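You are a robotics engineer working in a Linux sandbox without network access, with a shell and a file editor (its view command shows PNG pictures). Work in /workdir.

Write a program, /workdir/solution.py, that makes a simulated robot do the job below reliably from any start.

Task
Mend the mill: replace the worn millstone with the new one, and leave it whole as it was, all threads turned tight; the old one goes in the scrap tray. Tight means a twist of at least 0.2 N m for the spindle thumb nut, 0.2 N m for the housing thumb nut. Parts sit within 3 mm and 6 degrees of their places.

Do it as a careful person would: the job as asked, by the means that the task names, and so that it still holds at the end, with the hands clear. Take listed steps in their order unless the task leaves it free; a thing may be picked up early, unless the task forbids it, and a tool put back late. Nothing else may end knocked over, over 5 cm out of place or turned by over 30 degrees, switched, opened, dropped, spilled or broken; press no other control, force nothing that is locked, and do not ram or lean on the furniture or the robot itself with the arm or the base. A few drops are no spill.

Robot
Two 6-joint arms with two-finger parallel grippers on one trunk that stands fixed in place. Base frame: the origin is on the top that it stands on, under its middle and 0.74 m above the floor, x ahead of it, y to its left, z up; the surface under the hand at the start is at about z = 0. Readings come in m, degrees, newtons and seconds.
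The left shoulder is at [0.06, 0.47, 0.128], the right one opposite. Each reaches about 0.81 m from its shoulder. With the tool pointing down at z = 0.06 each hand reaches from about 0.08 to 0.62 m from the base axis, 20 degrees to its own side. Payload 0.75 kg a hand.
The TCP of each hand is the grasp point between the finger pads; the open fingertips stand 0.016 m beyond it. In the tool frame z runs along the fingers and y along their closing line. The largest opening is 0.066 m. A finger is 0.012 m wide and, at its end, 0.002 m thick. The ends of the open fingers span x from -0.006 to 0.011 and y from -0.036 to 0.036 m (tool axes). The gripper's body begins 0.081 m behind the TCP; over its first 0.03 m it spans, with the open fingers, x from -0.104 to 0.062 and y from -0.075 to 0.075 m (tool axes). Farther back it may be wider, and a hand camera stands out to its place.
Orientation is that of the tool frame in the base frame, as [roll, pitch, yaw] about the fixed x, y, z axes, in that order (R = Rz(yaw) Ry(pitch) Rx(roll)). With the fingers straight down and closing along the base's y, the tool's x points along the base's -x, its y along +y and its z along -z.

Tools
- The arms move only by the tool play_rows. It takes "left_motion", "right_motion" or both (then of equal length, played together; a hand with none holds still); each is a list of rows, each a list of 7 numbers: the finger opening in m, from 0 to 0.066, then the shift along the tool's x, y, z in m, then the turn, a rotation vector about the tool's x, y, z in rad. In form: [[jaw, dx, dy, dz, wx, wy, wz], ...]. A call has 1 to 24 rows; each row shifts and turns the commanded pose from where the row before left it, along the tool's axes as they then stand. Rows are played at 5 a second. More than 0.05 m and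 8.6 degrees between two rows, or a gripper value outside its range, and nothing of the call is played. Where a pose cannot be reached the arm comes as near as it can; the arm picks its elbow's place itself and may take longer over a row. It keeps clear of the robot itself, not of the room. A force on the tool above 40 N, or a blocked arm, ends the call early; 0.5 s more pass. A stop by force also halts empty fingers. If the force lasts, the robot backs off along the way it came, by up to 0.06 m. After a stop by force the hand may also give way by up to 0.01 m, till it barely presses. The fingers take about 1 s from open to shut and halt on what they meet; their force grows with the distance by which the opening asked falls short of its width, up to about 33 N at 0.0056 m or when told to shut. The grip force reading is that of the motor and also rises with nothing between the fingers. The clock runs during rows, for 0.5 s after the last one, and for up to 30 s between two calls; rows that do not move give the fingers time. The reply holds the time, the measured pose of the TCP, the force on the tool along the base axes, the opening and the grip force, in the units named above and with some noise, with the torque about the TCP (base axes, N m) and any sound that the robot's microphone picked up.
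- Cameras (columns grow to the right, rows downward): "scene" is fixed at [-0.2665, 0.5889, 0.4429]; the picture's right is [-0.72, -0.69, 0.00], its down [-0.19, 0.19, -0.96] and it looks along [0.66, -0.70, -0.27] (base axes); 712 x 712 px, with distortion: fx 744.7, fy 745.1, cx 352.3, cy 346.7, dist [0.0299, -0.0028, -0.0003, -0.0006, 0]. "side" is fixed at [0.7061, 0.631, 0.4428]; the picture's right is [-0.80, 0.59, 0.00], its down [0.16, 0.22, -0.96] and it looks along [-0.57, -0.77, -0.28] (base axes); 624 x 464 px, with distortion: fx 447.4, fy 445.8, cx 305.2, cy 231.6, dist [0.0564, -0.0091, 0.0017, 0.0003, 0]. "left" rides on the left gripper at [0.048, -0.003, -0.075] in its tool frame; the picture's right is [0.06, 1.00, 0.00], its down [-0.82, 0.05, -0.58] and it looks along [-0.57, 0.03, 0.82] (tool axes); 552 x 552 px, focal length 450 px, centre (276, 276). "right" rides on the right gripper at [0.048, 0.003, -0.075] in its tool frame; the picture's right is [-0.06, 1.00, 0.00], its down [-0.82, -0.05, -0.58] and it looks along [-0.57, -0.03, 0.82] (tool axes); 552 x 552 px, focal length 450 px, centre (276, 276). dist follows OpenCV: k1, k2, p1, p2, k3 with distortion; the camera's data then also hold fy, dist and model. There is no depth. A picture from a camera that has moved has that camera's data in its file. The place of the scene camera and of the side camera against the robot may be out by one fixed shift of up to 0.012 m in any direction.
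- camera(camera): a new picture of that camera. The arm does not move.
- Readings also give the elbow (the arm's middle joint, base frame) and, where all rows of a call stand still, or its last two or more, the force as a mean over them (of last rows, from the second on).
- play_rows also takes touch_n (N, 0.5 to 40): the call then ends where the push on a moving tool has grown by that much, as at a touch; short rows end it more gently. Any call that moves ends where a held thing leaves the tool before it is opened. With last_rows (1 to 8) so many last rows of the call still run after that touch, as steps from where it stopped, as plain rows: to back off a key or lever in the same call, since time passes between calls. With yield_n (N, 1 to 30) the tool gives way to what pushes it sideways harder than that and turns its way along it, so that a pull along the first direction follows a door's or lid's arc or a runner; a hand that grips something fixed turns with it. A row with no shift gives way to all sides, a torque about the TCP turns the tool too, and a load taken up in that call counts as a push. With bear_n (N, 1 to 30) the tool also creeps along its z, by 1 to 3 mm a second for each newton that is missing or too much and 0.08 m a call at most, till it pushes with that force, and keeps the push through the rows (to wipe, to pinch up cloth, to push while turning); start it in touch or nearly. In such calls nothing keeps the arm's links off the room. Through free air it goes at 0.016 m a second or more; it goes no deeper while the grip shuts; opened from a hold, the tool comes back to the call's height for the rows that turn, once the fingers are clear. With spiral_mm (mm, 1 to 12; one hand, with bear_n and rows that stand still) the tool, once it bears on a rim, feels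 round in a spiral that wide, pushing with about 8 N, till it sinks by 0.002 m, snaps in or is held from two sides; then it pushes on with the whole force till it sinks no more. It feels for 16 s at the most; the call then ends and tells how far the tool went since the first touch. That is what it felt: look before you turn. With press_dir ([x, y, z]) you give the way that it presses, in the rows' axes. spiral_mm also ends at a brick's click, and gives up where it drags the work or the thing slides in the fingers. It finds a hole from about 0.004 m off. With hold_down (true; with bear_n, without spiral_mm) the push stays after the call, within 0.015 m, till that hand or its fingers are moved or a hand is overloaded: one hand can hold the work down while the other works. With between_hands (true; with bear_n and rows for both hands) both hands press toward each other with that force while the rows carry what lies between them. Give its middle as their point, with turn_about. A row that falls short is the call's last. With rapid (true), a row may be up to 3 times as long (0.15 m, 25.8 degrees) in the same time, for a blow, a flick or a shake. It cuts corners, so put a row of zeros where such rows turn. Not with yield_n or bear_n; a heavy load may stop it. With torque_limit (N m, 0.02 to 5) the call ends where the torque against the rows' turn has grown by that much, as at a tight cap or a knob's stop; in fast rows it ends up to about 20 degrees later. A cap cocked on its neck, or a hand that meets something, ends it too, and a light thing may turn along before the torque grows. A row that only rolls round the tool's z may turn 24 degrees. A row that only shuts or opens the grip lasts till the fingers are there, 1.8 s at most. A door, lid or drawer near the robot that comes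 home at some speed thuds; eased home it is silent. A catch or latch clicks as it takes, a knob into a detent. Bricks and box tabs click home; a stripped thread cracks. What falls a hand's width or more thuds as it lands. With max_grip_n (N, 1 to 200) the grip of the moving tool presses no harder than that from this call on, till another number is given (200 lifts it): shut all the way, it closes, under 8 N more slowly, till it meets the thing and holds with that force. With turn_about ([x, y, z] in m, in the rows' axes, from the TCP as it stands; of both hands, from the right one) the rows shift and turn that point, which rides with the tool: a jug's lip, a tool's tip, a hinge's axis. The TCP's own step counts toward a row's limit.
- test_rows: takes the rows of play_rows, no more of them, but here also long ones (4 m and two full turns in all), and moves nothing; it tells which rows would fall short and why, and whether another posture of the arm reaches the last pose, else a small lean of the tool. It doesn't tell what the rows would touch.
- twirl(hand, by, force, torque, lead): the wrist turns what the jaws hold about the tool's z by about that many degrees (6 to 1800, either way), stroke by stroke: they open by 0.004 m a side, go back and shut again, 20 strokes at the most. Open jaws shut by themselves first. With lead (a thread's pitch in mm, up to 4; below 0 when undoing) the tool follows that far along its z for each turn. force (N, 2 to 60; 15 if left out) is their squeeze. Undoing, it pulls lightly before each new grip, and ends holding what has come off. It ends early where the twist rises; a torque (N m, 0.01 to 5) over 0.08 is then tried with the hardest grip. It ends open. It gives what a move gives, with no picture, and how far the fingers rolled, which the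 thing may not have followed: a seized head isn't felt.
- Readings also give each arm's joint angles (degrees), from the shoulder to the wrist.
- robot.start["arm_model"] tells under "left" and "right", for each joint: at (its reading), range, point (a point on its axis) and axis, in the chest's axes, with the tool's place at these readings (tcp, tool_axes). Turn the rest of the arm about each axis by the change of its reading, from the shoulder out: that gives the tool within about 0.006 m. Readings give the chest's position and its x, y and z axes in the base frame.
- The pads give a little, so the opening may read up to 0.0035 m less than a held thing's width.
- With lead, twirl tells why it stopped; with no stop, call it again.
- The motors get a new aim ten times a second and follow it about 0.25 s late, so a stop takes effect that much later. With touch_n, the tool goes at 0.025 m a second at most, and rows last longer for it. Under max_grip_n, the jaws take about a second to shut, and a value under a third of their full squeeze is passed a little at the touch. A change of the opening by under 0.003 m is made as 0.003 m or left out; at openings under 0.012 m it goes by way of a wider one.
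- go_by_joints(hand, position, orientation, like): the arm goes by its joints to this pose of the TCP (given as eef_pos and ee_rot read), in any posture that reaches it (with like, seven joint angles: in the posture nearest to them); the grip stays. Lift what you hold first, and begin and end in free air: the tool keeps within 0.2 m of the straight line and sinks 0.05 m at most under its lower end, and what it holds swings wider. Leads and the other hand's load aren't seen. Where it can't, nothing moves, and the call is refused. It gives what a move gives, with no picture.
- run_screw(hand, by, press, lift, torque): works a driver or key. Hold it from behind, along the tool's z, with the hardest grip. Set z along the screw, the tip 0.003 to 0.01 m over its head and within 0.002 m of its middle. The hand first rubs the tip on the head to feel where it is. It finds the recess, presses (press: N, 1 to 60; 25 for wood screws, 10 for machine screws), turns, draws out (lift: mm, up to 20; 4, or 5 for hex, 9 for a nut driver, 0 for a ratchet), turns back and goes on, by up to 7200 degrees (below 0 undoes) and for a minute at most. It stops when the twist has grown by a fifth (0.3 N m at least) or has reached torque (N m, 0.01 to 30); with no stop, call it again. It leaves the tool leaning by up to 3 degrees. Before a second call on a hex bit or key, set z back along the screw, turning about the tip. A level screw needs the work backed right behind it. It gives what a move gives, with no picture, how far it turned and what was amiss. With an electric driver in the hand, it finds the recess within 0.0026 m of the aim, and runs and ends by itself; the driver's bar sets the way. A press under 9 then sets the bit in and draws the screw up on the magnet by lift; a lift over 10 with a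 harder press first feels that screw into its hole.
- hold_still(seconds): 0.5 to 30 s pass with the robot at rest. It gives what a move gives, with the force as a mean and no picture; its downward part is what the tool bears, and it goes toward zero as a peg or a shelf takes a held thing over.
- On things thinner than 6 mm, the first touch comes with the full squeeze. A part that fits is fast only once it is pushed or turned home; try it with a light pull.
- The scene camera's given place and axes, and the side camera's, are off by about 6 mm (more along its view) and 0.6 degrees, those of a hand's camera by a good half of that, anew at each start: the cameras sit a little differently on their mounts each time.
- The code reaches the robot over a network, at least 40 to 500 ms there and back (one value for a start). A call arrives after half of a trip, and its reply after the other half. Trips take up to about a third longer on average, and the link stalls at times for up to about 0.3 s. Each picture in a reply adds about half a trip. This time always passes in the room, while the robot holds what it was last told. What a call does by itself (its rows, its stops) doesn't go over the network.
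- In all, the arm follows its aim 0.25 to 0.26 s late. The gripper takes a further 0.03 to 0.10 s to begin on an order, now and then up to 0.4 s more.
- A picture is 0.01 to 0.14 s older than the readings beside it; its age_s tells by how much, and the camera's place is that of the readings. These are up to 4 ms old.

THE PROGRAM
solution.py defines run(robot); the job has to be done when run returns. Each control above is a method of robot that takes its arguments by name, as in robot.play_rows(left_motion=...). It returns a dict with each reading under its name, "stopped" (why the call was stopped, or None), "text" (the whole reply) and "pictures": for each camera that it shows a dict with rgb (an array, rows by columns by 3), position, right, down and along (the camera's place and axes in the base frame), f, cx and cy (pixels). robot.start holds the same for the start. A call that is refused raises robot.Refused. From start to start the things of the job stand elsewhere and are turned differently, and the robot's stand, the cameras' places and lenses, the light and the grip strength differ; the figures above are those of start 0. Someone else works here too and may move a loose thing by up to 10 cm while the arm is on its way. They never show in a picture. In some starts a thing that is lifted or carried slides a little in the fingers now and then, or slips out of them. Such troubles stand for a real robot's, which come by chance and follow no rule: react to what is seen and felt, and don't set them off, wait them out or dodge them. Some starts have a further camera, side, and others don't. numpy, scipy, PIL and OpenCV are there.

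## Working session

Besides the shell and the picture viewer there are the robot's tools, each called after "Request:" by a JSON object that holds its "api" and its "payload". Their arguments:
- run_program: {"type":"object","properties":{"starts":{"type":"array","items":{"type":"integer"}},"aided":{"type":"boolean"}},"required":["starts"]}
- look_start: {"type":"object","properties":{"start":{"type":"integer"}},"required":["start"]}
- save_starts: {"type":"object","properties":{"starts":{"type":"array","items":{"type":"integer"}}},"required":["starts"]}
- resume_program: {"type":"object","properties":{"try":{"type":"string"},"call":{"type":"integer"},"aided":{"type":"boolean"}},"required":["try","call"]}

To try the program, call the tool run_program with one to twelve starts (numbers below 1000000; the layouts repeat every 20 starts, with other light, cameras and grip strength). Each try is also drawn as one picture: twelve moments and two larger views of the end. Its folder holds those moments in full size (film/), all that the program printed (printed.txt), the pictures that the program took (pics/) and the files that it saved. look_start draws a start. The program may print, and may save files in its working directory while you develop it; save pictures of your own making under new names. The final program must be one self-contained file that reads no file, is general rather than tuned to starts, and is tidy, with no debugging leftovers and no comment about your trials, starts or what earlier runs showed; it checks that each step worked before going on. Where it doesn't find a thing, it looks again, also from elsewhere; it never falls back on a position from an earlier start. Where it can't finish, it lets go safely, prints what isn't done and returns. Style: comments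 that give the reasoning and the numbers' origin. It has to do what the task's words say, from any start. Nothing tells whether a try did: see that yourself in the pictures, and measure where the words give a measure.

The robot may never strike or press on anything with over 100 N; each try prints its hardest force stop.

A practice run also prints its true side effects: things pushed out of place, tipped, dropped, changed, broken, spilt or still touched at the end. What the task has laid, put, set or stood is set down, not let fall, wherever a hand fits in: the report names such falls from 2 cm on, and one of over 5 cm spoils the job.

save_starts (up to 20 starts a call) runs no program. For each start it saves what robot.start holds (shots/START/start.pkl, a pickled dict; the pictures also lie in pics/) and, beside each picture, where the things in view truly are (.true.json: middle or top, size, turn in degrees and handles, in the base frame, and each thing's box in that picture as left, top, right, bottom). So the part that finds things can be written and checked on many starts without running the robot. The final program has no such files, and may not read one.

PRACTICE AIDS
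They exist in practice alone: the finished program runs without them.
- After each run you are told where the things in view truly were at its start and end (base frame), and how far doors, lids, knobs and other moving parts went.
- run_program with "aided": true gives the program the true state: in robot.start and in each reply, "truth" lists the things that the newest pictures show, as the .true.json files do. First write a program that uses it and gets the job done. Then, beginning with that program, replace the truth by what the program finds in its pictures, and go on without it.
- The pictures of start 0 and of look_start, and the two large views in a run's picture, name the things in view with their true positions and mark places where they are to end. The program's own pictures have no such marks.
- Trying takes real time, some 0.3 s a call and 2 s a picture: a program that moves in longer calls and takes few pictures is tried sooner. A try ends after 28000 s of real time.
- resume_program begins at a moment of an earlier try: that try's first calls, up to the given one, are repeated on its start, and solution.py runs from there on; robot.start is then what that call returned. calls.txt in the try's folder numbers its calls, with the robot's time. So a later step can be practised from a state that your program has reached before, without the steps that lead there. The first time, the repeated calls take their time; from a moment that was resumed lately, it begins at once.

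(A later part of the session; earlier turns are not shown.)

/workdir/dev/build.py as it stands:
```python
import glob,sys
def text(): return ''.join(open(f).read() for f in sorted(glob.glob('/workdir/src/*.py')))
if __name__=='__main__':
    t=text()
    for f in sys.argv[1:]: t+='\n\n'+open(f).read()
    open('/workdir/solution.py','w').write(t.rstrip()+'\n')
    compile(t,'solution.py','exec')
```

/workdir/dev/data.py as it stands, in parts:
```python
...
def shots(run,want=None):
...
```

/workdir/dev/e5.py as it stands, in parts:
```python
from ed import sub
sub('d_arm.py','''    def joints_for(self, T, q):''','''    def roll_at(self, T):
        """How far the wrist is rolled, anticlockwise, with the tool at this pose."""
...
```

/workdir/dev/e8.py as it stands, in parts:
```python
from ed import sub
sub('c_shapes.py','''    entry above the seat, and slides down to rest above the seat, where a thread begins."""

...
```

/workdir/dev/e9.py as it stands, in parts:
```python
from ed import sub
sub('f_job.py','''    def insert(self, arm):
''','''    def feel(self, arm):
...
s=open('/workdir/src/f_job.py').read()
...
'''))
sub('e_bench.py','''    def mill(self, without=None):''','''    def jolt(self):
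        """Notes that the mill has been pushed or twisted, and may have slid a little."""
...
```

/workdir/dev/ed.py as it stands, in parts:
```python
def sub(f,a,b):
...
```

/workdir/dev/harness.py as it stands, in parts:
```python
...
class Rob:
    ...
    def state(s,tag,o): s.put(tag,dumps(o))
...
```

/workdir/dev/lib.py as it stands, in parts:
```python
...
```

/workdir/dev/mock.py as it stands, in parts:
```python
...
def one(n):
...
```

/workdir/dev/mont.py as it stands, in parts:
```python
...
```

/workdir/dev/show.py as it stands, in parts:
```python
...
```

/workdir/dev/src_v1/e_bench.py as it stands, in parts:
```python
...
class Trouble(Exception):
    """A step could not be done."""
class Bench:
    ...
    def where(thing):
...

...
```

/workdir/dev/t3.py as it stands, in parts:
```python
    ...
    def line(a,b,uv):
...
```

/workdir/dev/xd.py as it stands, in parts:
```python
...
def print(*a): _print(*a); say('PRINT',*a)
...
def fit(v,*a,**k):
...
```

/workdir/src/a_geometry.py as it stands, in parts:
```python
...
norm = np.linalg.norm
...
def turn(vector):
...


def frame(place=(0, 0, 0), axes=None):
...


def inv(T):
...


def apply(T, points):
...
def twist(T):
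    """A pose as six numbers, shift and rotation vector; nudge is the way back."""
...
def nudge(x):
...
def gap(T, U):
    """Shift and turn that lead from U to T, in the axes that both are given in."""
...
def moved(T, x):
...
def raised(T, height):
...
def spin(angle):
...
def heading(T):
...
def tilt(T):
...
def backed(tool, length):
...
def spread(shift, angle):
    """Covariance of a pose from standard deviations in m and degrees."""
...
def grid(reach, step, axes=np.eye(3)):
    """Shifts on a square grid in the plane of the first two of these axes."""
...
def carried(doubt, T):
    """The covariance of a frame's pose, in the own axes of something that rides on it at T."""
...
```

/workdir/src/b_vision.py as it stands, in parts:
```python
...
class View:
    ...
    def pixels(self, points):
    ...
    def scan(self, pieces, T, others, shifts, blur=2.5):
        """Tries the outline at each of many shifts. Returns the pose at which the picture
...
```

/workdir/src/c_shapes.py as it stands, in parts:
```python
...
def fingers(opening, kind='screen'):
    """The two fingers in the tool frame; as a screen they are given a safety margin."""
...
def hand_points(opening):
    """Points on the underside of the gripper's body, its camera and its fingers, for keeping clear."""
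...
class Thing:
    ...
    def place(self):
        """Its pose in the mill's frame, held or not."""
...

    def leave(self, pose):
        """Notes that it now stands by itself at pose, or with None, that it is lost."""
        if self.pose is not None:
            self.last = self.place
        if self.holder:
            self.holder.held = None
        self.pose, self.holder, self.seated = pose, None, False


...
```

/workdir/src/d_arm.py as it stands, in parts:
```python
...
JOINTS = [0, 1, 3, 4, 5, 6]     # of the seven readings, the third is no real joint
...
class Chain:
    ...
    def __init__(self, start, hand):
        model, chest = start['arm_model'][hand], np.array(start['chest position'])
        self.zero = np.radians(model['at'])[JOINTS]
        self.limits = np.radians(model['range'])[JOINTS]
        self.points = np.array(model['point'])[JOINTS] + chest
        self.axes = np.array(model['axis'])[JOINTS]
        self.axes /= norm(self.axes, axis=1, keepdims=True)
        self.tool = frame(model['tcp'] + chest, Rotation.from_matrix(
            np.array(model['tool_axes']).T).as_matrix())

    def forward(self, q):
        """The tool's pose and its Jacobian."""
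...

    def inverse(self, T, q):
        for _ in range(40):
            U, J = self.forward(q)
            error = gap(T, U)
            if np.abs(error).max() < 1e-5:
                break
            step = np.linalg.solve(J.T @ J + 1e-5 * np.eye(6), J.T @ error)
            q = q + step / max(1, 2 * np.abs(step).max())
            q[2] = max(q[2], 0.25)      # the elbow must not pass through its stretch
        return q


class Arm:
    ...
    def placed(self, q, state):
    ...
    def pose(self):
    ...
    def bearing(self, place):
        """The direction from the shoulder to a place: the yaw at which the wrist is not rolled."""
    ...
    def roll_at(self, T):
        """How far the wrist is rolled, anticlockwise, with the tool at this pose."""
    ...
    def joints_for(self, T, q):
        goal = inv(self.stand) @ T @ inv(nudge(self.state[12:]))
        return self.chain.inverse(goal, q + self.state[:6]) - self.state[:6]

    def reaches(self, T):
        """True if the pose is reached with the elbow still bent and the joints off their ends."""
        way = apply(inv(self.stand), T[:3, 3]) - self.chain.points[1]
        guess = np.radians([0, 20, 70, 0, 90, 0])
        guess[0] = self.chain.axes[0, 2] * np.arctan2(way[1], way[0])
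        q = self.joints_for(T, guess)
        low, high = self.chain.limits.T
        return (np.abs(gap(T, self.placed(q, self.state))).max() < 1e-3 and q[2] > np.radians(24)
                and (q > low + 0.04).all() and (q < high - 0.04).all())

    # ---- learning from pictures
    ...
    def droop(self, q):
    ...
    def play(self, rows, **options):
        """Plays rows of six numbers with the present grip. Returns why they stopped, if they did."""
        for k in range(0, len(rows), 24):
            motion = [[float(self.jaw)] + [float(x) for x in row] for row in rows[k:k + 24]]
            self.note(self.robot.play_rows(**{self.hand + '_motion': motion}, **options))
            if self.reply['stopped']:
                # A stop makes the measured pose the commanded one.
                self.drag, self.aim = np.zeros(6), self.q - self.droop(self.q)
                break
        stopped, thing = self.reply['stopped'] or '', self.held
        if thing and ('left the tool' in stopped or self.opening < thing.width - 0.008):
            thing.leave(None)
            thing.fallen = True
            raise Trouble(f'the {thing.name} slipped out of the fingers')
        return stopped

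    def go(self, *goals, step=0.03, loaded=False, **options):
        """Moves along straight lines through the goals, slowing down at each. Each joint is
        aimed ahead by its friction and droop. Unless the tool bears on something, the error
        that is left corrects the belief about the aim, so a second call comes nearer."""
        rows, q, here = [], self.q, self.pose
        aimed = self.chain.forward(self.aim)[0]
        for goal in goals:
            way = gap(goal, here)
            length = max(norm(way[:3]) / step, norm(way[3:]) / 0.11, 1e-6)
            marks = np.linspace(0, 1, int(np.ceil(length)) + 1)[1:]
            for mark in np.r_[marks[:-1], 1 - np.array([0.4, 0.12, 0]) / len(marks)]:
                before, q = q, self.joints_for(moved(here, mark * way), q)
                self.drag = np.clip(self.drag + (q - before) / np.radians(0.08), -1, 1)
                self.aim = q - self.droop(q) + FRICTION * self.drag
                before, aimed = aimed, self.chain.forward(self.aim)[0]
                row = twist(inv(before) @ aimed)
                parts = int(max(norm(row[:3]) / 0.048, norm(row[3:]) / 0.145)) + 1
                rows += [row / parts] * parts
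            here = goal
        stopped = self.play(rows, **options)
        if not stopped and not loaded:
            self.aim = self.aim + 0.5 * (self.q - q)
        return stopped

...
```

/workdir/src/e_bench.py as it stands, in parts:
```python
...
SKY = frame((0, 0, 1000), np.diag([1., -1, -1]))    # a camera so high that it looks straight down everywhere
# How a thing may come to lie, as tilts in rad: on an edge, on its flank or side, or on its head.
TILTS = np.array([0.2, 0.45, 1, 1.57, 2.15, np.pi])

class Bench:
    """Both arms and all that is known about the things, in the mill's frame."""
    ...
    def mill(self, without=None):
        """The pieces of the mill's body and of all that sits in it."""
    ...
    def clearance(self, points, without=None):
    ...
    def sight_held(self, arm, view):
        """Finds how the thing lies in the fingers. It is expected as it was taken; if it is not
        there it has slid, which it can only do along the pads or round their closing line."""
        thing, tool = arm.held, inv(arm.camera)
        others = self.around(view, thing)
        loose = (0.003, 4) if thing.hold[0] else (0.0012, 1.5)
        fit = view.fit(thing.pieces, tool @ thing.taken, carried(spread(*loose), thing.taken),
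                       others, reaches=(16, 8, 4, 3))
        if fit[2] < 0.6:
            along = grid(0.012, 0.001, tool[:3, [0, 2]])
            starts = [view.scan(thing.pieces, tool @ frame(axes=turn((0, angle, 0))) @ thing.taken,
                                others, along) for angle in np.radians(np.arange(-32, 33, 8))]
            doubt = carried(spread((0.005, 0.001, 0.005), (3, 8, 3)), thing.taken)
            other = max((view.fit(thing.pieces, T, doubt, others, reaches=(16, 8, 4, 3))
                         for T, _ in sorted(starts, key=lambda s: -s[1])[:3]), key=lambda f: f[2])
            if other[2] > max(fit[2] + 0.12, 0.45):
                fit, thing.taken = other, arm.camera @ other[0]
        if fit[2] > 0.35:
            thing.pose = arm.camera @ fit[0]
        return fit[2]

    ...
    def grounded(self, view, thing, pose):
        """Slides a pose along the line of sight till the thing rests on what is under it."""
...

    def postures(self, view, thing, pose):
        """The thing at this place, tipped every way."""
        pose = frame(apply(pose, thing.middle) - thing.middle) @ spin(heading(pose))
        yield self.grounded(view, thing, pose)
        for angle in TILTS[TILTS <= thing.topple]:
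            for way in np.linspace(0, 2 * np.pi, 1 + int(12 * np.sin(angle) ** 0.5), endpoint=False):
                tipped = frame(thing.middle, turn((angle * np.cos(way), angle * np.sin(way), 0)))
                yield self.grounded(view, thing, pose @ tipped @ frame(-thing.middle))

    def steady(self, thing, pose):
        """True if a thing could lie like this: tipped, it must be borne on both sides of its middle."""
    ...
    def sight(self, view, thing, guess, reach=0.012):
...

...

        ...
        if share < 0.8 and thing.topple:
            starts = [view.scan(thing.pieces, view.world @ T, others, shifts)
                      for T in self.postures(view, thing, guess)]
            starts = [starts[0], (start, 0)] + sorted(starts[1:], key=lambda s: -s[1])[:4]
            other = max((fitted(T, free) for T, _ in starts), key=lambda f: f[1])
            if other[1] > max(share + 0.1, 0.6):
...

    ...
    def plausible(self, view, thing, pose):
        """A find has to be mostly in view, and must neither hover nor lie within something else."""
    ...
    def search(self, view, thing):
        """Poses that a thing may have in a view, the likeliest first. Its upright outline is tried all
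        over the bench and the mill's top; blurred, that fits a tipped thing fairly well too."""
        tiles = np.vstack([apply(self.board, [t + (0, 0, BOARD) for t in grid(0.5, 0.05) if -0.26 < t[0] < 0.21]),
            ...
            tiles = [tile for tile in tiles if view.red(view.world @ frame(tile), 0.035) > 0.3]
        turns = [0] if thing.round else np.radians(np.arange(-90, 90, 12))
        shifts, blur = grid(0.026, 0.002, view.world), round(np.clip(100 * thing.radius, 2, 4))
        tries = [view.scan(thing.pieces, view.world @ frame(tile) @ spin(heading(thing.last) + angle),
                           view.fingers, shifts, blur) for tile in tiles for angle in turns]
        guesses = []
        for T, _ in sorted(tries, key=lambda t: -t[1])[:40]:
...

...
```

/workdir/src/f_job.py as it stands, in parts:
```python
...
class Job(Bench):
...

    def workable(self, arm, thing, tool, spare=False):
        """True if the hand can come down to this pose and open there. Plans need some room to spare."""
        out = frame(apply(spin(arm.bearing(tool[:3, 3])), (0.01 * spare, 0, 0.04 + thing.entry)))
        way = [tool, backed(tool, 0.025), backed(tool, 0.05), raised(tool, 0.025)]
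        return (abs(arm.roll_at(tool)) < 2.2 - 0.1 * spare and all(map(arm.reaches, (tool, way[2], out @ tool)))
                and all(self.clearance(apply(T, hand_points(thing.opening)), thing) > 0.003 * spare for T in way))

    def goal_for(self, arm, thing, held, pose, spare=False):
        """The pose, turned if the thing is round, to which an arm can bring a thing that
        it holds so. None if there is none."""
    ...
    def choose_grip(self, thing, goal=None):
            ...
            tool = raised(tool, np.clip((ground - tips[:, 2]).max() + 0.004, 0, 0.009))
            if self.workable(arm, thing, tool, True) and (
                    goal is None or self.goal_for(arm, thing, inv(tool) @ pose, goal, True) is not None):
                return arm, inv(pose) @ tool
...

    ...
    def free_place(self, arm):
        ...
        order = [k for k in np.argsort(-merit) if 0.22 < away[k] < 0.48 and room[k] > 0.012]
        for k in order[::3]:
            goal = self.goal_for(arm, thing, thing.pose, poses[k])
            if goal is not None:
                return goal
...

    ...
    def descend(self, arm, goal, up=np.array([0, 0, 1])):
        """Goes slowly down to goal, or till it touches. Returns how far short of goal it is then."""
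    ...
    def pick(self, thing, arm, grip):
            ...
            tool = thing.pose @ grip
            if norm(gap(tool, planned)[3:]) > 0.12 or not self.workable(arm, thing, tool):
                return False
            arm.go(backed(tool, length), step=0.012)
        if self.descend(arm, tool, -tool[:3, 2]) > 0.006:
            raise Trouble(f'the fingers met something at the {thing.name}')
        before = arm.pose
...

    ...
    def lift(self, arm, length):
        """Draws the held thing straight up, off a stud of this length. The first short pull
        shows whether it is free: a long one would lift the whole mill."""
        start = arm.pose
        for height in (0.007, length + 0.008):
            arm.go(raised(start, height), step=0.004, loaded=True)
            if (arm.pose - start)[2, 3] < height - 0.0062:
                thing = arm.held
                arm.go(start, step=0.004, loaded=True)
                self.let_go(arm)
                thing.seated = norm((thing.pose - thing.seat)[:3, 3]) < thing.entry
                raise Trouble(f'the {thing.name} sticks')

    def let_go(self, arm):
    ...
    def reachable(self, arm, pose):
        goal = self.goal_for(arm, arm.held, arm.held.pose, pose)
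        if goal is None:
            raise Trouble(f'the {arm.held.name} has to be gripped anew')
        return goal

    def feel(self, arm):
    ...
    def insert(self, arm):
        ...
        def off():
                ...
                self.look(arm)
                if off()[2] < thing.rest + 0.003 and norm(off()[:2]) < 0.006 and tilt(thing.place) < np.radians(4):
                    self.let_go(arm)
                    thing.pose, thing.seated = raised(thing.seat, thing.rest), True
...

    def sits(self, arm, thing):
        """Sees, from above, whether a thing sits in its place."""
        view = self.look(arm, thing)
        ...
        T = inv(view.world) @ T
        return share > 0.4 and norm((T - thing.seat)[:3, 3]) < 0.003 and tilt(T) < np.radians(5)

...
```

```bash
cd /workdir/dev; grep "look r" ../runs/016_start85/log.txt | head -14 | cut -c1-30 | tr '\n' ' '; python3 show.py 016_start85 0.25 4 53 57 59 61 63 65 67 69 2>&1 | tail -3
```

```text
[10 30s r71] look r True 0.84  [20 50s r108] look r True 0.82 [22 54s r118] look r False 0.0 [24 59s r127] look r False 1.0 [26 63s r133] look r True 0.9  [28 65s r137] look r True 0.86 [34 74s r155] look r True 0.97 [43 97s r187] look r True 0.83 [51 125s r243] look r True 0.8 [53 135s r264] look r False 0. [55 146s r288] look r True 1.0 [57 151s r295] look r False 0. [59 160s r315] look r False 0. [61 170s r336] look r False 0. 
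```

View /workdir/dev/m.png

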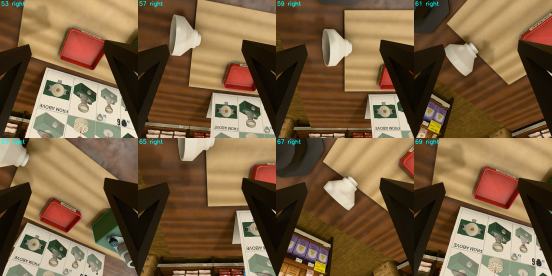

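```bash
cd /workdir/dev; cat data.py; cat t28.py; cat lib.py | head -30
```

```text
"Recorded pictures with the program's state and the truth."
from lib import *
import harness,multiprocessing,time
cv2.setNumThreads(1)
harness.G.update(globals())
TN={'funnel':'mill funnel','left housing nut':'housing thumb nut','right housing nut':'housing thumb nut','housing':'stone housing','spindle nut':'spindle thumb nut','worn stone':'worn millstone','new stone':'new millstone','scrap tray':'scrap tray'}
def find(run): return glob.glob('/workdir/runs/'+run+'*')[0]
def runs(*pre): return sorted(os.path.basename(d) for x in pre for d in glob.glob('/workdir/runs/'+x+'*'))
class Fake: start=None
def bench(st,start):
    "The recorded state in the present classes."
    O=harness.loads(st); Fake.start=start
    ff=Arm.find_fingers; Arm.find_fingers=lambda *a:0; B=Job(Fake); Arm.find_fingers=ff
    B.board=O.board
    for t,o in zip(B.things,O.things):
        t.pose,t.seated,t.taken,t.last=o.pose,o.seated,o.taken,o.last; t.holder=B.arms[O.arms.index(o.holder)] if o.holder else None
    for a,o in zip(B.arms,O.arms):
        a.__dict__.update(o.__dict__); a.held=B.things[O.things.index(o.held)] if o.held else None
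    return B
def shots(run,want=None):
    "yields n,B,view,truth (name -> list of (centre in the mill's frame, yaw, tilt, box))"
    pic=None; M=None
    with open(find(run)+'/log.pkl','rb') as f:
        while True:
            try: n,tag,o=pickle.load(f)
            except EOFError: return
            if tag=='start':
                start=o; y=[t['centre'][1] for t in o.get('truth',[]) if 'funnel' in t['name'] and 'centre' in t]; M=np.array([0.315,y[0] if y else 0,0])
                if len(o['pictures'])<3: start=pickle.load(open('/workdir/shots/0/start.pkl','rb'))
            if tag=='camera': pic=(n,o[0]['camera'],o[1])
            if tag=='bench' and pic:
                n,h,r=pic; pic=None
                if want and n not in want: continue
                B=bench(o,start); a=B.arms[h=='right']; v=View(r['pictures'][h]); v.arm=a; v.fingers=[(p,inv(a.camera)) for p in fingers(a.opening)]; v.world=inv(a.pose@a.camera); v.mill=True; T={}
                for t in r.get('truth',[]):
                    if 'centre' in t: T.setdefault(t['name'],[]).append((np.array(t['centre'])-M,np.radians(t.get('yaw',0)+90),t.get('tilt',0)))
                yield n,B,v,T
def true_pose(t,T):
    c=T.get(TN[t.name],[])
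    if not c: return None
    ref=(t.pose if t.pose is not None else t.last)[:3,3]
    p,yaw,tl=min(c,key=lambda x:norm(x[0]-ref))
    return frame(p-(0,0,t.height/2))@spin(yaw) if tl<3 else None
def pmap(f,xs):
    with multiprocessing.Pool(2) as P: return list(P.imap(f,xs))
"search on given recorded pictures. usage: t28.py run:name:call,call ..."
from data import *
def one(arg):
    run,name,calls=arg.split(':'); out=[]; ims=[]
    calls=[int(c) for c in calls.split(',')] if ',' in calls or '-' not in calls else range(*map(int,calls.split('-')))
    for n,B,v,T in shots(run,calls):
        t=[t for t in B.things if t.name.startswith(name)][0]; t.leave(None); c=T.get(TN[t.name])
        if not c: continue
        c=min(c,key=lambda x:norm(x[0]-t.last[:3,3])); uv=v.pixels(apply(v.world,c[0]))
        if not v.inside(uv): continue
        t0=time.time(); F=B.search(v,t)
        out.append(f'{run} {n} uv {np.round(uv)} d {norm(apply(v.world,c[0])):.2f} true tilt {c[2]} {time.time()-t0:.1f}s '+' | '.join(f'{np.round((apply(P,t.middle)-c[0])*1e3)} {np.degrees(tilt(P)):.0f} {B.sight(v,t,P,0.002)[1]:.2f}' for P in F[:4]))
    return '\n'.join(out)
if __name__=='__main__':
    for r in pmap(one,sys.argv[1:]): print(r)
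import sys,pickle,glob,os
sys.path.insert(0,'/workdir/dev')
import build
exec(compile(build.text(),'all','exec'))
from mont import mont
np.set_printoptions(linewidth=200,suppress=True,precision=2)
def draw(view,items,scale=2):
    "items: (pieces,T,others)"
    im=cv2.resize(view.rgb[:,:,::-1],None,fx=scale,fy=scale,interpolation=cv2.INTER_CUBIC)
    for pieces,T,others in items:
        P,N,E,W=view.edges(pieces,T,others)
        if not len(P): continue
        uv=view.pixels(apply(T,P)); at,s=view.crossings(uv,N,E,3); good=((s>0)&(np.abs(at)<1.5)).any(1)
        for p,g in zip(uv,good):
            cv2.circle(im,tuple(int(round(x)) for x in ((p+.5)*scale-.5)*16),int(0.8*scale*16),(255,255,0) if g else (255,0,255),-1,cv2.LINE_AA,4)
    return im
```

```bash
cd /workdir/dev; export OMP_NUM_THREADS=1; cat > t43.py <<'E'
from data import *
for n,B,v,T in shots('016_start85',[57,59,61,67]):
    t=B.funnel; c=T['mill funnel'][0][0]; print(n,'true',c, 'uv',v.pixels(apply(v.world,c)).round())
    S=Bench.sight; St=Bench.steady
    def sight(B,view,thing,guess,reach=0.012):
        r=S(B,view,thing,guess,reach); Bench.steady=lambda *a:True; r2=S(B,view,thing,guess,reach); Bench.steady=St
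        print('  guess',np.round((apply(guess,t.middle)-c)*1e3),'->',np.round((apply(r[0],t.middle)-c)*1e3),round(np.degrees(tilt(r[0]))),round(r[1],2),B.plausible(view,t,r[0]),'| nosteady',np.round((apply(r2[0],t.middle)-c)*1e3),round(np.degrees(tilt(r2[0]))),round(r2[1],2)); return r
    Bench.sight=sight; B.search(v,t); print('  from truth'); B.sight(v,t,B.grounded(v,t,frame(c-t.middle))); Bench.sight=S
E
python3 t43.py
```

```text
57 true [-0.05 -0.44  0.04] uv [194. 153.]
  guess [257. 169.  -6.] -> [261. 173.  -6.] 0 0.09 True | nosteady [261. 173.  -6.] 0 0.09
  guess [ 56. 161.   8.] -> [ 69. 160.   8.] 0 0.11 True | nosteady [ 69. 160.   8.] 0 0.11
  guess [196. 251.   8.] -> [196. 251.   8.] 0 0.18 True | nosteady [196. 251.   8.] 0 0.18
  guess [180. 151.   8.] -> [182. 154.   8.] 0 0.23 True | nosteady [182. 154.   8.] 0 0.23
  guess [ 70. 157.   8.] -> [ 83. 162.   8.] 0 0.15 True | nosteady [ 83. 162.   8.] 0 0.15
  guess [194. 213.   8.] -> [183. 222.   8.] 0 0.19 True | nosteady [183. 222.   8.] 0 0.19
  guess [156. 232.  12.] -> [162. 229.  12.] 0 0.14 True | nosteady [162. 229.  12.] 0 0.14
  guess [ 72. 145.   8.] -> [ 70. 157.   8.] 0 0.09 True | nosteady [ 70. 157.   8.] 0 0.09
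  from truth
  guess [ 2. -1. -6.] -> [ -8. -12.  -6.] 0 0.12 True | nosteady [-3.  2.  6.] 85 0.75
59 true [-0.05 -0.44  0.04] uv [251. 194.]
  guess [242. 170.  -6.] -> [254. 169.  -6.] 0 0.19 True | nosteady [254. 169.  -6.] 0 0.19
  guess [176. 149.   8.] -> [172. 149.   8.] 0 0.16 True | nosteady [172. 149.   8.] 0 0.16
  guess [102. 139.   8.] -> [ 97. 141.   8.] 0 0.0 False | nosteady [ 97. 141.   8.] 0 0.0
  guess [172.  57.   8.] -> [173.  55.   8.] 0 0.13 True | nosteady [173.  55.   8.] 0 0.13
  guess [154. 173.  12.] -> [161. 185.  12.] 0 0.0 False | nosteady [161. 185.  12.] 0 0.0
  guess [172. 113.   8.] -> [177. 123.   8.] 0 0.12 True | nosteady [177. 123.   8.] 0 0.12
  guess [-14. -40.  -6.] -> [ -8. -32.  -6.] 0 0.19 True | nosteady [ -8. -32.  -6.] 0 0.19
  guess [ -8. -23.  -6.] -> [ -8. -32.  -6.] 0 0.19 True | nosteady [ -8. -32.  -6.] 0 0.19
  from truth
  guess [ 3. -0. -6.] -> [ -7. -14.  -6.] 0 0.11 True | nosteady [-5.  2.  6.] 91 0.76
61 true [-0.05 -0.44  0.04] uv [205. 218.]
  guess [ 84. 161.  12.] -> [ 84. 155.  12.] 0 0.09 False | nosteady [ 84. 155.  12.] 0 0.09
  guess [-151.   19.   -6.] -> [-150.   14.   -6.] 0 0.19 False | nosteady [-150.   14.   -6.] 0 0.19
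  guess [ 14. -83.  -6.] -> [ 19. -84.  -6.] 0 0.17 True | nosteady [ 19. -84.  -6.] 0 0.17
  guess [ 72. 174.  12.] -> [ 84. 163.  12.] 0 0.14 False | nosteady [ 84. 163.  12.] 0 0.14
  guess [-26.   0.  -6.] -> [-25.  -1.  -6.] 0 0.08 True | nosteady [-25.  -1.  -6.] 0 0.08
  guess [-4. 14.  1.] -> [-5. 19.  1.] 0 0.08 True | nosteady [-2.  1.  8.] 88 0.71
  guess [ -7. -27.  -6.] -> [ -8. -18.  -6.] 0 0.1 True | nosteady [-2. -1.  7.] 90 0.69
  guess [-151.    5.   -6.] -> [-150.   14.   -6.] 0 0.19 False | nosteady [-150.   14.   -6.] 0 0.19
  from truth
  guess [ 2. -3. -6.] -> [-3. -9. -6.] 0 0.11 True | nosteady [-2. -0.  7.] 90 0.71
67 true [-0.05 -0.44  0.04] uv [275. 206.]
  guess [ 82. 149.   8.] -> [ 83. 149.   8.] 0 0.0 False | nosteady [ 83. 149.   8.] 0 0.0
  guess [-153.    8.   -6.] -> [-152.   10.   -6.] 0 0.17 True | nosteady [-152.   10.   -6.] 0 0.17
  guess [74. 87.  8.] -> [85. 89.  8.] 0 0.0 False | nosteady [85. 89.  8.] 0 0.0
  guess [-54. -67.  -6.] -> [-50. -68.  -6.] 0 0.1 True | nosteady [-50. -68.  -6.] 0 0.1
  guess [72. 19.  8.] -> [64. 11.  8.] 0 0.11 True | nosteady [64. 11.  8.] 0 0.11
  guess [ -6. -27.  -6.] -> [ -7. -29.  -6.] 0 0.18 True | nosteady [ -7. -29.  -6.] 0 0.18
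  guess [74.  8. -6.] -> [77. 13. -6.] 0 0.0 True | nosteady [77. 13. -6.] 0 0.0
  guess [ -2. -65.  -6.] -> [ -1. -69.  -6.] 0 0.13 True | nosteady [ -1. -69.  -6.] 0 0.13
  from truth
  guess [ 2. -2. -6.] -> [-2. -9. -6.] 0 0.13 True | nosteady [-2.  2.  8.] 89 0.67
```

```bash
cd /workdir; for f in runs/0{08,09,10,11,12,13,14,15}_*/printed.txt; do grep -H "slipped\|not in the fingers" $f | sed 's/printed.txt//' ; done 2>/dev/null | cut -c1-120; for f in runs/01[1-6]_*/log.txt; do grep -H -m2 "left the tool" $f | cut -c6-60; done; grep -h "sits housing" runs/01[1-6]_*/log.txt | awk '{print $7}' | sort | head -8 | tr '\n' ' '; grep -h "look.* housing 0" runs/01[46]_*/log.txt | sed 's/.* housing \(0[.0-9]*\).*/\1/' | sort | head -30 | tr '\n' ' '
```

```text
runs/011_start41/:Trouble: the new stone slipped out of the fingers.
runs/012_start57/:Trouble: the worn stone slipped out of the fingers.
runs/012_start63/:Trouble: the housing slipped out of the fingers.
runs/012_start65/:Trouble: the funnel is not in the fingers.
runs/014_start100/:Trouble: the spindle nut slipped out of the fingers.
runs/014_start100/:Trouble: the worn stone slipped out of the fingers.
011_start41/log.txt:[182 400s r759] play_rows {} | stop
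012_start56/log.txt:[246 528s r947] play_rows {'torque_
012_start56/log.txt:[246 528s r947] roll r 165 -> 112.9
012_start57/log.txt:[163 374s r691] play_rows {} | hear
012_start59/log.txt:[233 531s r982] play_rows {'torque_
012_start59/log.txt:[233 531s r982] roll l 165 -> 120.4
012_start63/log.txt:[267 538s r1004] play_rows {} | sto
014_start100/log.txt:[145 340s r733] play_rows {} | hea
014_start100/log.txt:[218 455s r922] play_rows {} | sto
0.46 0.88 0.9 0.91 0.91 0.93 0.94 0.94 0.61 0.62 0.64 0.71 0.76 0.79 0.8 0.8 0.82 0.82 0.82 0.82 0.82 0.82 0.82 0.82 0.83 0.83 0.83 0.83 0.83 0.84 0.84 0.84 0.85 0.85 0.85 0.85 0.85 0.85 
```

```bash
cd /workdir; cat dev/mock.py | head -150
```

```text
"Ideal kinematics, crude contacts and all-knowing eyes: catches bugs in planning and flow. usage: mock.py starts (>=20: slips, >=40: toppling, >=60: moves)"
from lib import *
import json,time
FRICTION[:]=0; SOFTNESS[:]=0
class World:
    Refused=RuntimeError
    def __init__(s,n,seed=None):
        s.start=pickle.load(open(f'/workdir/shots/{n}/start.pkl','rb')); th={}
        for f in glob.glob(f'/workdir/shots/{n}/pics/*.true.json'):
            d=json.load(open(f))
            for t in (d if isinstance(d,list) else d.get('things',[])): th[t['name']]=t
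        tray=[v for k,v in th.items() if 'tray' in k][0]['centre']; s.M=frame((0.315,tray[1]+0.23,0))
        s.T=Bench(s); T=s.T; T.board=np.eye(4); T.new.leave(inv(s.M)@frame((*th['new millstone']['centre'][:2],BOARD))); T.tray.leave(frame((0.07,-0.23,BOARD)))
        for a in T.arms: a.base=inv(s.M); a.cmd=a.read; a.thing=None
        s.turns={t.name:6. for t in T.things if t.rest}; s.calls=0; s.t=0; s.worst=1; s.rng=np.random.default_rng(seed); s.slip=0; s.topple=False; s.move=0; s.slips=0
    def camera(s,camera): s.calls+=1
    def rest(s,t,U):
        p=apply(U,t.points); return raised(U,(s.T.level(p[::3],t)-p[::3,2]).max())
    def free(s,t,U):
        p=apply(U,t.points); return s.T.level(p[::3],t).max()<0.021 and abs(U[0,3])<0.21
    def play_rows(s,torque_limit=None,touch_n=None,bear_n=None,spiral_mm=None,press_dir=None,**k):
        (key,rows),=k.items(); a=s.T.arms[key[0]=='r']; s.calls+=1; s.t+=0.7+0.2*len(rows); stopped=None; M=0; assert len(rows)<=24
        for r in rows:
            assert norm(r[1:4])<=0.05 and (norm(r[4:])<=0.15 or (norm(r[1:6])==0 and abs(r[6])<=0.4189)),r
            a.cmd=a.cmd@nudge(np.array(r[1:])); q=a.chain.inverse(a.cmd,a.q); a.q=q
            assert np.abs(gap(a.chain.forward(q)[0],a.cmd)).max()<1e-3 and (q>a.chain.limits[:,0]).all() and (q<a.chain.limits[:,1]).all(),('reach',np.degrees(q),a.pose[:3,3])
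            t=a.thing; P=a.pose
            if t and r[0]>t.width:
                U=a.last@t.pose; a.thing=None; t.leave(U)
                if t.seat is not None and norm((t.pose-t.seat)[:3,3])<0.01 : t.seated=True; t.pose=t.seat
                elif tilt(U)<0.5: t.pose=s.rest(t,upright(U))
                else:
                    ax=np.cross((0,0,1),U[:3,2]); ax/=norm(ax); want=min((1.,1.57,np.pi),key=lambda x:abs(x-tilt(U)))
                    t.pose=s.rest(t,frame(U[:3,3],turn(ax*(want-tilt(U)))@U[:3,:3]))
                t=None
            if not t:
                a.opening=r[0]
                for u in s.T.things[:-1]:
                    if u.holder is None and r[0]<u.width:
                        c=apply(inv(P)@u.pose,(0,0,u.hold[1]-0.008))-(0,0,0.008)
                        if abs(norm(c[:2])-u.hold[0])<0.008 and abs(c[2])<0.011:
                            z=raised(u.pose,u.rest*(1-s.turns[u.name]/6)) if u.rest and u.seated else u.pose
                            a.thing=t=u; a.opening=u.width-0.001; u.pose=inv(P)@z; u.holder=a; u.seated=False; a.lifted=False
            if t:
                U=P@t.pose; p=U[:3,3]; on=norm(p[:2]-t.seat[:2,3])<0.003; low=t.seat[2,3]+t.rest if on else s.rest(t,U)[2,3]; dz=max(0,low-p[2])
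                if t.rest and on and (s.turns[t.name]>0 or p[2]<low+0.001):
                    s.turns[t.name]=max(0,s.turns[t.name]+r[6]/2/np.pi); M=max(0,s.turns[t.name]-6)*20
                    if s.turns[t.name]>0: dz=t.seat[2,3]+t.rest*(1-s.turns[t.name]/6)-p[2]; dz=0 if abs(r[6])>0.01 else dz
                    if abs(r[6])>0.01: t.pose=inv(P)@raised(t.seat,t.rest*(1-s.turns[t.name]/6)); dz=0
                    if torque_limit and M>torque_limit: stopped='torque'; s.turns[t.name]=6
                assert dz<0.012,('rammed',t.name,p)
                a.q=a.chain.inverse(raised(a.cmd,dz),q)
            a.last=a.pose
            pts=apply(a.pose,hand_points(a.opening)); c=s.T.clearance(pts,t or (s.T.funnel if abs(norm(apply(inv(s.T.funnel.place),a.pose[:3,3])[:2])-0.0485)<0.006 else None))
            if c<-0.002 and c<s.worst-0.004: s.worst=c; print('   close',round(c*1e3,1),a.hand,a.pose[:3,3],t and t.name)
            if t and not on and p[2]>low+0.03 and s.rng.random()<s.slip:
                x=p[:2]+s.rng.normal(0,0.04,2); tl=s.rng.choice([0,1.,1.57,np.pi] if t.rest else [0,0.2,0.45]) if s.topple else 0
                U=s.rest(t,frame((*x,0))@spin(s.rng.uniform(-3,3))@frame(axes=turn((tl,0,0))))
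                if s.free(t,U): s.slips+=1; s.slip*=s.slips<3; t.leave(U); a.thing=None; a.opening=0; stopped='the held thing left the tool'; LOG.append(f'<slip {t.name} {x} {tl:.1f}>')
            if stopped: break
        F=a.chain.forward(a.q)[0]; h=a.hand; j=np.zeros(7); j[JOINTS]=np.degrees(a.q)
        if stopped: a.cmd=F
        return {h+'_eef_pos':F[:3,3],h+'_ee_rot':Rotation.from_matrix(F[:3,:3]).as_euler('xyz',degrees=True),h+'_joint angles':j,h+'_opening':a.opening,h+'_moment':np.array([0,0,M]),'stopped':stopped}
def true(B,t): return B.robot.T.things[B.things.index(t)]
class V(View):
    def __init__(s): s.f=450; s.centre=np.array([276,276]); s.size=np.array([552,552])
    def red(s,*a): return 1
def picture(B,arm):
    B.robot.camera(arm.hand); v=V(); v.fingers=[(p,inv(arm.camera)) for p in fingers(arm.opening)]; v.world=inv(arm.pose@arm.camera); return v
def search_mill(B,a,v):
    m=inv(B.robot.M)@inv(a.stand); a.base=inv(B.robot.M); return m
def sight(B,v,t,g,reach=0.012): u=true(B,t); return (u.pose.copy(),0.9) if norm(apply(u.place,t.middle)-apply(g,t.middle))<reach and B.shown(v,t,u.pose)>0.2 else (g,0)
def search(B,v,t):
    u=true(B,t); return [u.pose.copy()] if B.shown(v,t,u.pose)>0.8 else []
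def sight_held(B,a,v): a.held.pose=true(B,a.held).pose; return 0.9
Bench.picture=picture; Bench.search_mill=search_mill; Bench.sight_mill=lambda *a:True; Bench.sight=sight; Bench.search=search; Bench.sight_held=sight_held; Job.sits=lambda B,a,t: true(B,t).seated
_fp=Job.free_place; _cg=Job.choose_grip; LOG=[]
def fp(B,a): g=_fp(B,a); LOG.append(f'{a.held.name[:9]}@{g[0,3]:.2f},{g[1,3]:.2f}'+('' if a.held.round else f'/{np.degrees(heading(g)):.0f}')+(f'~{np.degrees(tilt(g)):.0f}' if tilt(g)>0.05 else '')); return g
def cg(B,t,g=None):
    r=_cg(B,t,g)
    if r is None: LOG.append(f'[{t.name} none {g is not None}]'); return r
    tool=t.pose@r[1]; off=np.degrees(wrap(facing(tool)-(r[0].bearing(t.pose[:3,3]) if t.round else heading(t.pose)))); lean=180-np.degrees(tilt(tool))
    if lean>1 or abs(off)>1: LOG.append(f'[{t.name} {r[0].hand[0]} {off:.0f} {lean:.0f}]')
    return r
Job.free_place=fp; Job.choose_grip=cg
_pick=Job.pick
def pick(B,t,*a):
    s=B.robot; u=true(B,t)
    if u.lying and s.rng.random()<s.move:
        w=s.rng.uniform(0,6.3); U=s.rest(u,frame(s.rng.uniform(0.04,0.1)*np.array([np.cos(w),np.sin(w),0]))@u.pose@spin(s.rng.uniform(-0.6,0.6)))
        if s.free(u,U): u.pose=U; LOG.append(f'<moved {u.name} {U[:2,3]}>')
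    return _pick(B,t,*a)
Job.pick=pick
def one(n):
    import io,contextlib,traceback
    out=io.StringIO()
    with contextlib.redirect_stdout(out):
        W=World(n%20,n); t0=time.time(); LOG.clear(); W.slip=0.025*(n>=20); W.topple=n>=40; W.move=0.25*(n>=60)
        try: run(W)
        except Exception: print(traceback.format_exc()[-700:])
        print(n,W.calls,round(W.t),round(time.time()-t0),[t.name for t in W.T.things if not t.seated],[round(float(v),2) for v in W.turns.values()],*LOG)
    r=out.getvalue(); ok='mended' in r and 'close' not in r
    return f'{n} ok {W.calls} '+' '.join(x for x in LOG if x[0]=='<') if ok else '\n'.join(l[:600] for l in dict.fromkeys(r.replace(' ^','').replace('^','').split('\n')) if l.strip() and 'slipped' not in l and 'not where' not in l and 'Not done' not in l and 'File' not in l and 'assert' not in l)
if __name__=='__main__':
    with multiprocessing.Pool(2) as P:
        for r in P.imap(one,[int(x) for x in sys.argv[1:]]): print(r,flush=True)
```

```bash
cd /workdir; cp -r src dev/src_v5; cat dev/ed.py; cd dev; cat > e1.py <<'E'
from ed import sub
sub('d_arm.py','''        self.limits = np.radians(model['range'])[JOINTS]
''','''        self.bounds = np.radians(model['range'])[JOINTS].T + [[0.03], [-0.03]]
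        # The elbow and the wrist must not pass through their stretch, where the arm would flip over,
        # and the elbow must not fold so far that the hand meets the shoulder, as it does at 167 degrees.
        self.bounds[0, [2, 4]], self.bounds[1, 2] = np.radians(14), np.radians(160)
''')
sub('d_arm.py','''    def inverse(self, T, q):
        for _ in range(40):
            U, J = self.forward(q)
            error = gap(T, U)
            if np.abs(error).max() < 1e-5:
                break
            step = np.linalg.solve(J.T @ J + 1e-5 * np.eye(6), J.T @ error)
            q = q + step / max(1, 2 * np.abs(step).max())
            q[2] = max(q[2], 0.25)      # the elbow must not pass through its stretch
        return q
''','''    def inverse(self, T, q, low=-np.inf, high=np.inf):
        """Joint angles near q for a pose. Where the bounds forbid it, the tool keeps its place and leans."""
        weights = np.repeat([1, 0.1], 3)
        for _ in range(40):
            U, J = self.forward(q)
            J, error = J * weights[:, None], gap(T, U) * weights
            J = J * np.where(J.T @ error > 0, q < high, q > low)
            step = np.linalg.solve(J.T @ J + 1e-5 * np.eye(6), J.T @ error)
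            q = np.clip(q + step / max(1, 2 * np.abs(step).max()), low, high)
            if np.abs(step).max() < 1e-4:
                break
        return q
''')
sub('d_arm.py','''        goal = inv(self.stand) @ T @ inv(nudge(self.state[12:]))
        return self.chain.inverse(goal, q + self.state[:6]) - self.state[:6]
''','''        goal, offsets = inv(self.stand) @ T @ inv(nudge(self.state[12:])), self.state[:6]
        return self.chain.inverse(goal, q + offsets, *(self.chain.bounds + offsets)) - offsets
''')
sub('d_arm.py','''        """True if the pose is reached with the elbow still bent and the joints off their ends."""''',
'''        """True if the pose is reached, not over the shoulder, and with elbow and wrist well within their bounds."""''')
sub('d_arm.py','''        low, high = self.chain.limits.T
        return (np.abs(gap(T, self.placed(q, self.state))).max() < 1e-3 and q[2] > np.radians(24)
                and (q > low + 0.04).all() and (q < high - 0.04).all())
''','''        elbow, wrist = np.degrees(q[[2, 4]])
        return (np.abs(gap(T, self.placed(q, self.state))).max() < 1e-3
                and norm(way[:2]) > 0.12 and 24 < elbow < 153 and wrist > 24)
''')
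sub('d_arm.py','''            if self.reply['stopped']:
                # A stop makes the measured pose the commanded one.
                self.drag, self.aim = np.zeros(6), self.q - self.droop(self.q)
                break
        stopped, thing = self.reply['stopped'] or '', self.held
''','''            stopped = self.reply['stopped'] or 'out of reach' * ('out of reach' in self.reply['text'])
            if stopped:
                # A stop, or a row that falls short, leaves the command where the tool is.
                self.drag, self.aim = np.zeros(6), self.q - self.droop(self.q)
                break
        thing = self.held
''')
sub('d_arm.py','''                row = twist(inv(before) @ aimed)
                parts = int(max(norm(row[:3]) / 0.048, norm(row[3:]) / 0.145)) + 1
                rows += [row / parts] * parts
''','''                leap = gap(aimed, before)
                parts = int(max(norm(leap[:3]) / 0.048, norm(leap[3:]) / 0.145)) + 1
                rows += [twist(inv(moved(before, leap * k / parts)) @ moved(before, leap * (k + 1) / parts))
                         for k in range(parts)]
''')
# held things
sub('e_bench.py','''        """Finds how the thing lies in the fingers. It is expected as it was taken; if it is not
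        there it has slid, which it can only do along the pads or round their closing line."""''',
'''        """Finds how the thing lies in the fingers. It is expected as it was taken; if it is not there
        it has slid along the pads, or turned round their closing line or round its own axis."""''')
sub('e_bench.py','''        if fit[2] < 0.6:
            along = grid(0.012, 0.001, tool[:3, [0, 2]])
            starts = [view.scan(thing.pieces, tool @ frame(axes=turn((0, angle, 0))) @ thing.taken,
                                others, along) for angle in np.radians(np.arange(-32, 33, 8))]
            doubt = carried(spread((0.005, 0.001, 0.005), (3, 8, 3)), thing.taken)
''','''        if fit[2] < (0.6 if thing.round else 0.8):
            along, angles = grid(0.012, 0.001, tool[:3, [0, 2]]), np.radians(np.arange(-32, 33, 8))
            starts = [view.scan(thing.pieces, tool @ frame(axes=turn((0, tip, 0))) @ thing.taken @ spin(angle),
                                others, along) for tip in angles for angle in ([0] if thing.round else angles)]
            doubt = carried(spread((0.005, 0.001, 0.005), (3, 8, 3)), thing.taken)
''')
sub('f_job.py','''    def workable(self, arm, thing, tool, spare=False):
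        """True if the hand can come down to this pose and open there. Plans need some room to spare."""
        out = frame(apply(spin(arm.bearing(tool[:3, 3])), (0.01 * spare, 0, 0.04 + thing.entry)))
        way = [tool, backed(tool, 0.025), backed(tool, 0.05), raised(tool, 0.025)]
        return (abs(arm.roll_at(tool)) < 2.2 - 0.1 * spare and all(map(arm.reaches, (tool, way[2], out @ tool)))
                and all(self.clearance(apply(T, hand_points(thing.opening)), thing) > 0.003 * spare for T in way))

    def goal_for(self, arm, thing, held, pose, spare=False):
''','''    def workable(self, arm, thing, tool, spare):
        """True if the hand can come down to this pose and open there. spare is 1 for a plan, which needs
        room for what is yet unknown, and falls to -1 once a thing is held and has to be put somewhere."""
        out = frame(apply(spin(arm.bearing(tool[:3, 3])), (0.005 + 0.005 * spare, 0, 0.04 + thing.entry)))
        way = [tool, backed(tool, 0.025), backed(tool, 0.05), raised(tool, 0.025)]
        return (abs(arm.roll_at(tool)) < 2.2 - 0.1 * spare and all(map(arm.reaches, (tool, way[2], out @ tool)))
                and all(self.clearance(apply(T, hand_points(thing.opening)), thing) > 0.003 * spare for T in way))

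    def goal_for(self, arm, thing, held, pose, spare):
''')
sub('f_job.py','''            if self.workable(arm, thing, tool, True) and (
                    goal is None or self.goal_for(arm, thing, inv(tool) @ pose, goal, True) is not None):''',
'''            if self.workable(arm, thing, tool, 1) and (
                    goal is None or self.goal_for(arm, thing, inv(tool) @ pose, goal, 1) is not None):''')
sub('f_job.py','''        for k in order[::3]:
            goal = self.goal_for(arm, thing, thing.pose, poses[k])
''','''        for spare, k in itertools.product((0, -1), order[::3]):
            goal = self.goal_for(arm, thing, thing.pose, poses[k], spare)
''')
sub('f_job.py','''not self.workable(arm, thing, tool):''','''not self.workable(arm, thing, tool, 0):''')
sub('f_job.py','''        goal = self.goal_for(arm, arm.held, arm.held.pose, pose)
        if goal is None:
            raise Trouble(f'the {arm.held.name} has to be gripped anew')
        return goal
''','''        for spare in (0, -1):
            goal = self.goal_for(arm, arm.held, arm.held.pose, pose, spare)
            if goal is not None:
                return goal
        raise Trouble(f'the {arm.held.name} has to be gripped anew')
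''')
sub('f_job.py','''        if self.descend(arm, tool, -tool[:3, 2]) > 0.006:
            raise''','''        if self.descend(arm, tool, -tool[:3, 2]) > 0.006 or norm((arm.pose - tool)[:3, 3]) > 0.009:
            raise''')
sub('f_job.py','''        """Draws the held thing straight up, off a stud of this length. The first short pull
        shows whether it is free: a long one would lift the whole mill."""
        start = arm.pose
        for height in (0.007, length + 0.008):
            arm.go(raised(start, height), step=0.004, loaded=True)
            if (arm.pose - start)[2, 3] < height - 0.0062:
                thing = arm.held
                arm.go(start, step=0.004, loaded=True)
                self.let_go(arm)
                thing.seated = norm((thing.pose - thing.seat)[:3, 3]) < thing.entry
                raise Trouble(f'the {thing.name} sticks')
''','''        """Draws the held thing straight up, off a stud of this length. A first short pull shows whether
        it is free, as a long one would lift the whole mill. At full reach the arm sags by up to 7 mm."""
        start, thing = arm.pose, arm.held
        arm.go(raised(start, 0.009), step=0.004, loaded=True)
        if (arm.pose - start)[2, 3] < 0.001:
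            arm.go(start, step=0.004, loaded=True)
            self.let_go(arm)
            if norm((thing.pose - thing.seat)[:3, 3]) < thing.entry:
                thing.pose, thing.seated = thing.seat, True
            raise Trouble(f'the {thing.name} sticks')
        arm.go(raised(start, length + 0.012), step=0.004, loaded=True)
''')
sub('f_job.py','''                if off()[2] < thing.rest + 0.003 and norm(off()[:2]) < 0.006 and tilt(thing.place) < np.radians(4):
''','''                askew = max(tilt(thing.place), 0 if thing.round else abs(heading(inv(goal) @ thing.place)))
                if off()[2] < thing.rest + 0.003 and norm(off()[:2]) < 0.006 and askew < np.radians(4):
''')
sub('f_job.py','''        """Sees, from above, whether a thing sits in its place."""''',
'''        """Sees, from above, whether a thing sits in its place. Half of the housing's outline is round,
        and would fit even with its ears beside the studs."""''')
sub('f_job.py','''        return share > 0.4 and norm((T - thing.seat)[:3, 3]) < 0.003 and tilt(T) < np.radians(5)''',
'''        return (share > (0.4 if thing.round else 0.68) and norm((T - thing.seat)[:3, 3]) < 0.003
                and tilt(T) < np.radians(5))''')
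E
python3 e1.py; sed -i "s/a.chain.limits\[:,0\]/a.chain.bounds[0]-0.031/; s/a.chain.limits\[:,1\]/a.chain.bounds[1]+0.031/; s/'stopped':stopped}/'stopped':stopped,'text':''}/" mock.py; export OMP_NUM_THREADS=1; time python3 mock.py 0 2
```

```text
def sub(f,a,b):
    f='/workdir/src/'+f; s=open(f).read(); assert s.count(a)==1,(f,a,s.count(a)); open(f,'w').write(s.replace(a,b))
0 ok 405 
2 ok 402 
real	0m22.406s
user	0m40.104s
sys	0m1.669s
```

```bash
cd /workdir/dev; cat > e2.py <<'E'
from ed import sub
sub('c_shapes.py','''    def leave(self, pose):''','''    def tipped(self, angles):
        """Poses in its own frame: tipped about its middle by each of these angles, every way."""
        return [frame(self.middle, turn((angle * np.cos(way), angle * np.sin(way), 0))) @ frame(-self.middle)
                for angle in angles
                for way in np.linspace(0, 2 * np.pi, 1 + int(12 * np.sin(angle) ** 0.5), endpoint=False)]

    def leave(self, pose):''')
sub('e_bench.py','''    def postures(self, view, thing, pose):
        """The thing at this place, tipped every way."""
        pose = frame(apply(pose, thing.middle) - thing.middle) @ spin(heading(pose))
        yield self.grounded(view, thing, pose)
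        for angle in TILTS[TILTS <= thing.topple]:
            for way in np.linspace(0, 2 * np.pi, 1 + int(12 * np.sin(angle) ** 0.5), endpoint=False):
                tipped = frame(thing.middle, turn((angle * np.cos(way), angle * np.sin(way), 0)))
                yield self.grounded(view, thing, pose @ tipped @ frame(-thing.middle))

''','')
sub('e_bench.py','''            starts = [view.scan(thing.pieces, view.world @ T, others, shifts)
                      for T in self.postures(view, thing, guess)]
            starts = [starts[0], (start, 0)] + sorted(starts[1:], key=lambda s: -s[1])[:4]
''','''            erect = frame(apply(guess, thing.middle) - thing.middle) @ spin(heading(guess))
            starts = [view.scan(thing.pieces, view.world @ self.grounded(view, thing, erect @ T), others, shifts)
                      for T in thing.tipped(TILTS[TILTS <= thing.topple])]
            starts = [starts[0], (start, 0)] + sorted(starts[1:], key=lambda s: -s[1])[:5]
''')
sub('e_bench.py','''# How a thing may come to lie, as tilts in rad: on an edge, on its flank or side, or on its head.
TILTS = np.array([0.2, 0.45, 1, 1.57, 2.15, np.pi])''','''# How a thing may come to lie, as tilts in rad: upright, on an edge, on its flank or side, or on its head.
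TILTS = np.array([0, 0.2, 0.45, 1, 1.57, 2.15, np.pi])''')
sub('e_bench.py','''        over the bench and the mill's top; blurred, that fits a tipped thing fairly well too."""''',
'''        over the bench and the mill's top; blurred, that fits a tipped thing too, except for the funnel."""''')
sub('e_bench.py','''        turns = [0] if thing.round else np.radians(np.arange(-90, 90, 12))
''','''        turns = thing.tipped([0, 1.1] if thing is self.funnel else [0]) if thing.round else [
            spin(heading(thing.last) + angle) for angle in np.radians(np.arange(-90, 90, 12))]
''')
sub('e_bench.py','''        tries = [view.scan(thing.pieces, view.world @ frame(tile) @ spin(heading(thing.last) + angle),
                           view.fingers, shifts, blur) for tile in tiles for angle in turns]
''','''        tries = [view.scan(thing.pieces, view.world @ frame(tile) @ T, view.fingers, shifts, blur)
                 for tile in tiles for T in turns]
''')
E
python3 e2.py; export OMP_NUM_THREADS=1; grep -h "search funnel" ../runs/016_start{76,84}/log.txt | cut -c1-110 | head; timeout 550 python3 t28.py 016_start85:funnel:53-75 016_start76:funnel:40-60 016_start84:funnel:40-60
```

```text
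[45 101s r209] search funnel [([0.336, -0.419, 0.048], -90.0, 57)]
[47 110s r228] search funnel [([0.336, -0.419, 0.048], -90.0, 57)]
[50 123s r254] search funnel [([0.336, -0.419, 0.048], -90.0, 57)]
[52 133s r271] search funnel [([0.336, -0.419, 0.048], -90.0, 57)]
[54 142s r292] search funnel [([0.336, -0.419, 0.048], -90.0, 57)]
[56 152s r311] search funnel [ -14. -382.   27.   -1.   58.] [ -14. -382.   27.   -1.   58.] [([0.336, -0.419,
[45 107s r209] search funnel [([0.272, -0.43, 0.05], -99.0, 0)]
[47 116s r232] search funnel [([0.272, -0.43, 0.05], -99.0, 0)]
[50 130s r259] search funnel [([0.272, -0.43, 0.05], -99.0, 0)]
[52 140s r280] search funnel [([0.272, -0.43, 0.05], -99.0, 0)]
016_start85 57 uv [194. 153.] d 0.32 true tilt 70 12.4s [-1. -1. -1.] 69 0.96
016_start85 59 uv [251. 194.] d 0.33 true tilt 70 11.7s [-2. -2. -1.] 69 0.93
016_start85 61 uv [205. 218.] d 0.33 true tilt 70 11.6s [-0. -1. -0.] 71 1.00
016_start85 63 uv [48. 55.] d 0.33 true tilt 70 11.7s [ 1. -1. -3.] 66 0.91 | [ 2. -1. -5.] 68 0.85
016_start85 67 uv [275. 206.] d 0.33 true tilt 70 9.7s [ 0.  0. -0.] 71 1.00
016_start85 73 uv [245. 322.] d 0.39 true tilt 70 11.9s 
016_start76 52 uv [135.  58.] d 0.30 true tilt 57 12.2s [-2.  0. -0.] 57 0.95 | [-1. -0. -2.] 57 0.93 | [-1. -0. -2.] 57 0.92
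016_start76 54 uv [248. 249.] d 0.34 true tilt 57 12.3s [-3. -1. -1.] 58 1.00 | [-6. -1.  3.] 56 1.00
016_start76 56 uv [325. 276.] d 0.35 true tilt 57 11.5s [-5. -1. -1.] 58 1.00 | [-5. -1. -1.] 58 1.00 | [-8. -1.  5.] 55 1.00
016_start76 58 uv [279. 175.] d 0.21 true tilt 57 13.1s [-2.  0. -1.] 61 0.95 | [-2.  1.  2.] 59 0.81
016_start84 45 uv [ 59. 545.] d 0.75 true tilt 0 13.5s 
016_start84 54 uv [261. 181.] d 0.31 true tilt 0 12.3s [ 0. -0. -0.] 0 0.91
016_start84 56 uv [275. 163.] d 0.21 true tilt 0 14.3s [ 0. -0. -1.] 0 0.97
```

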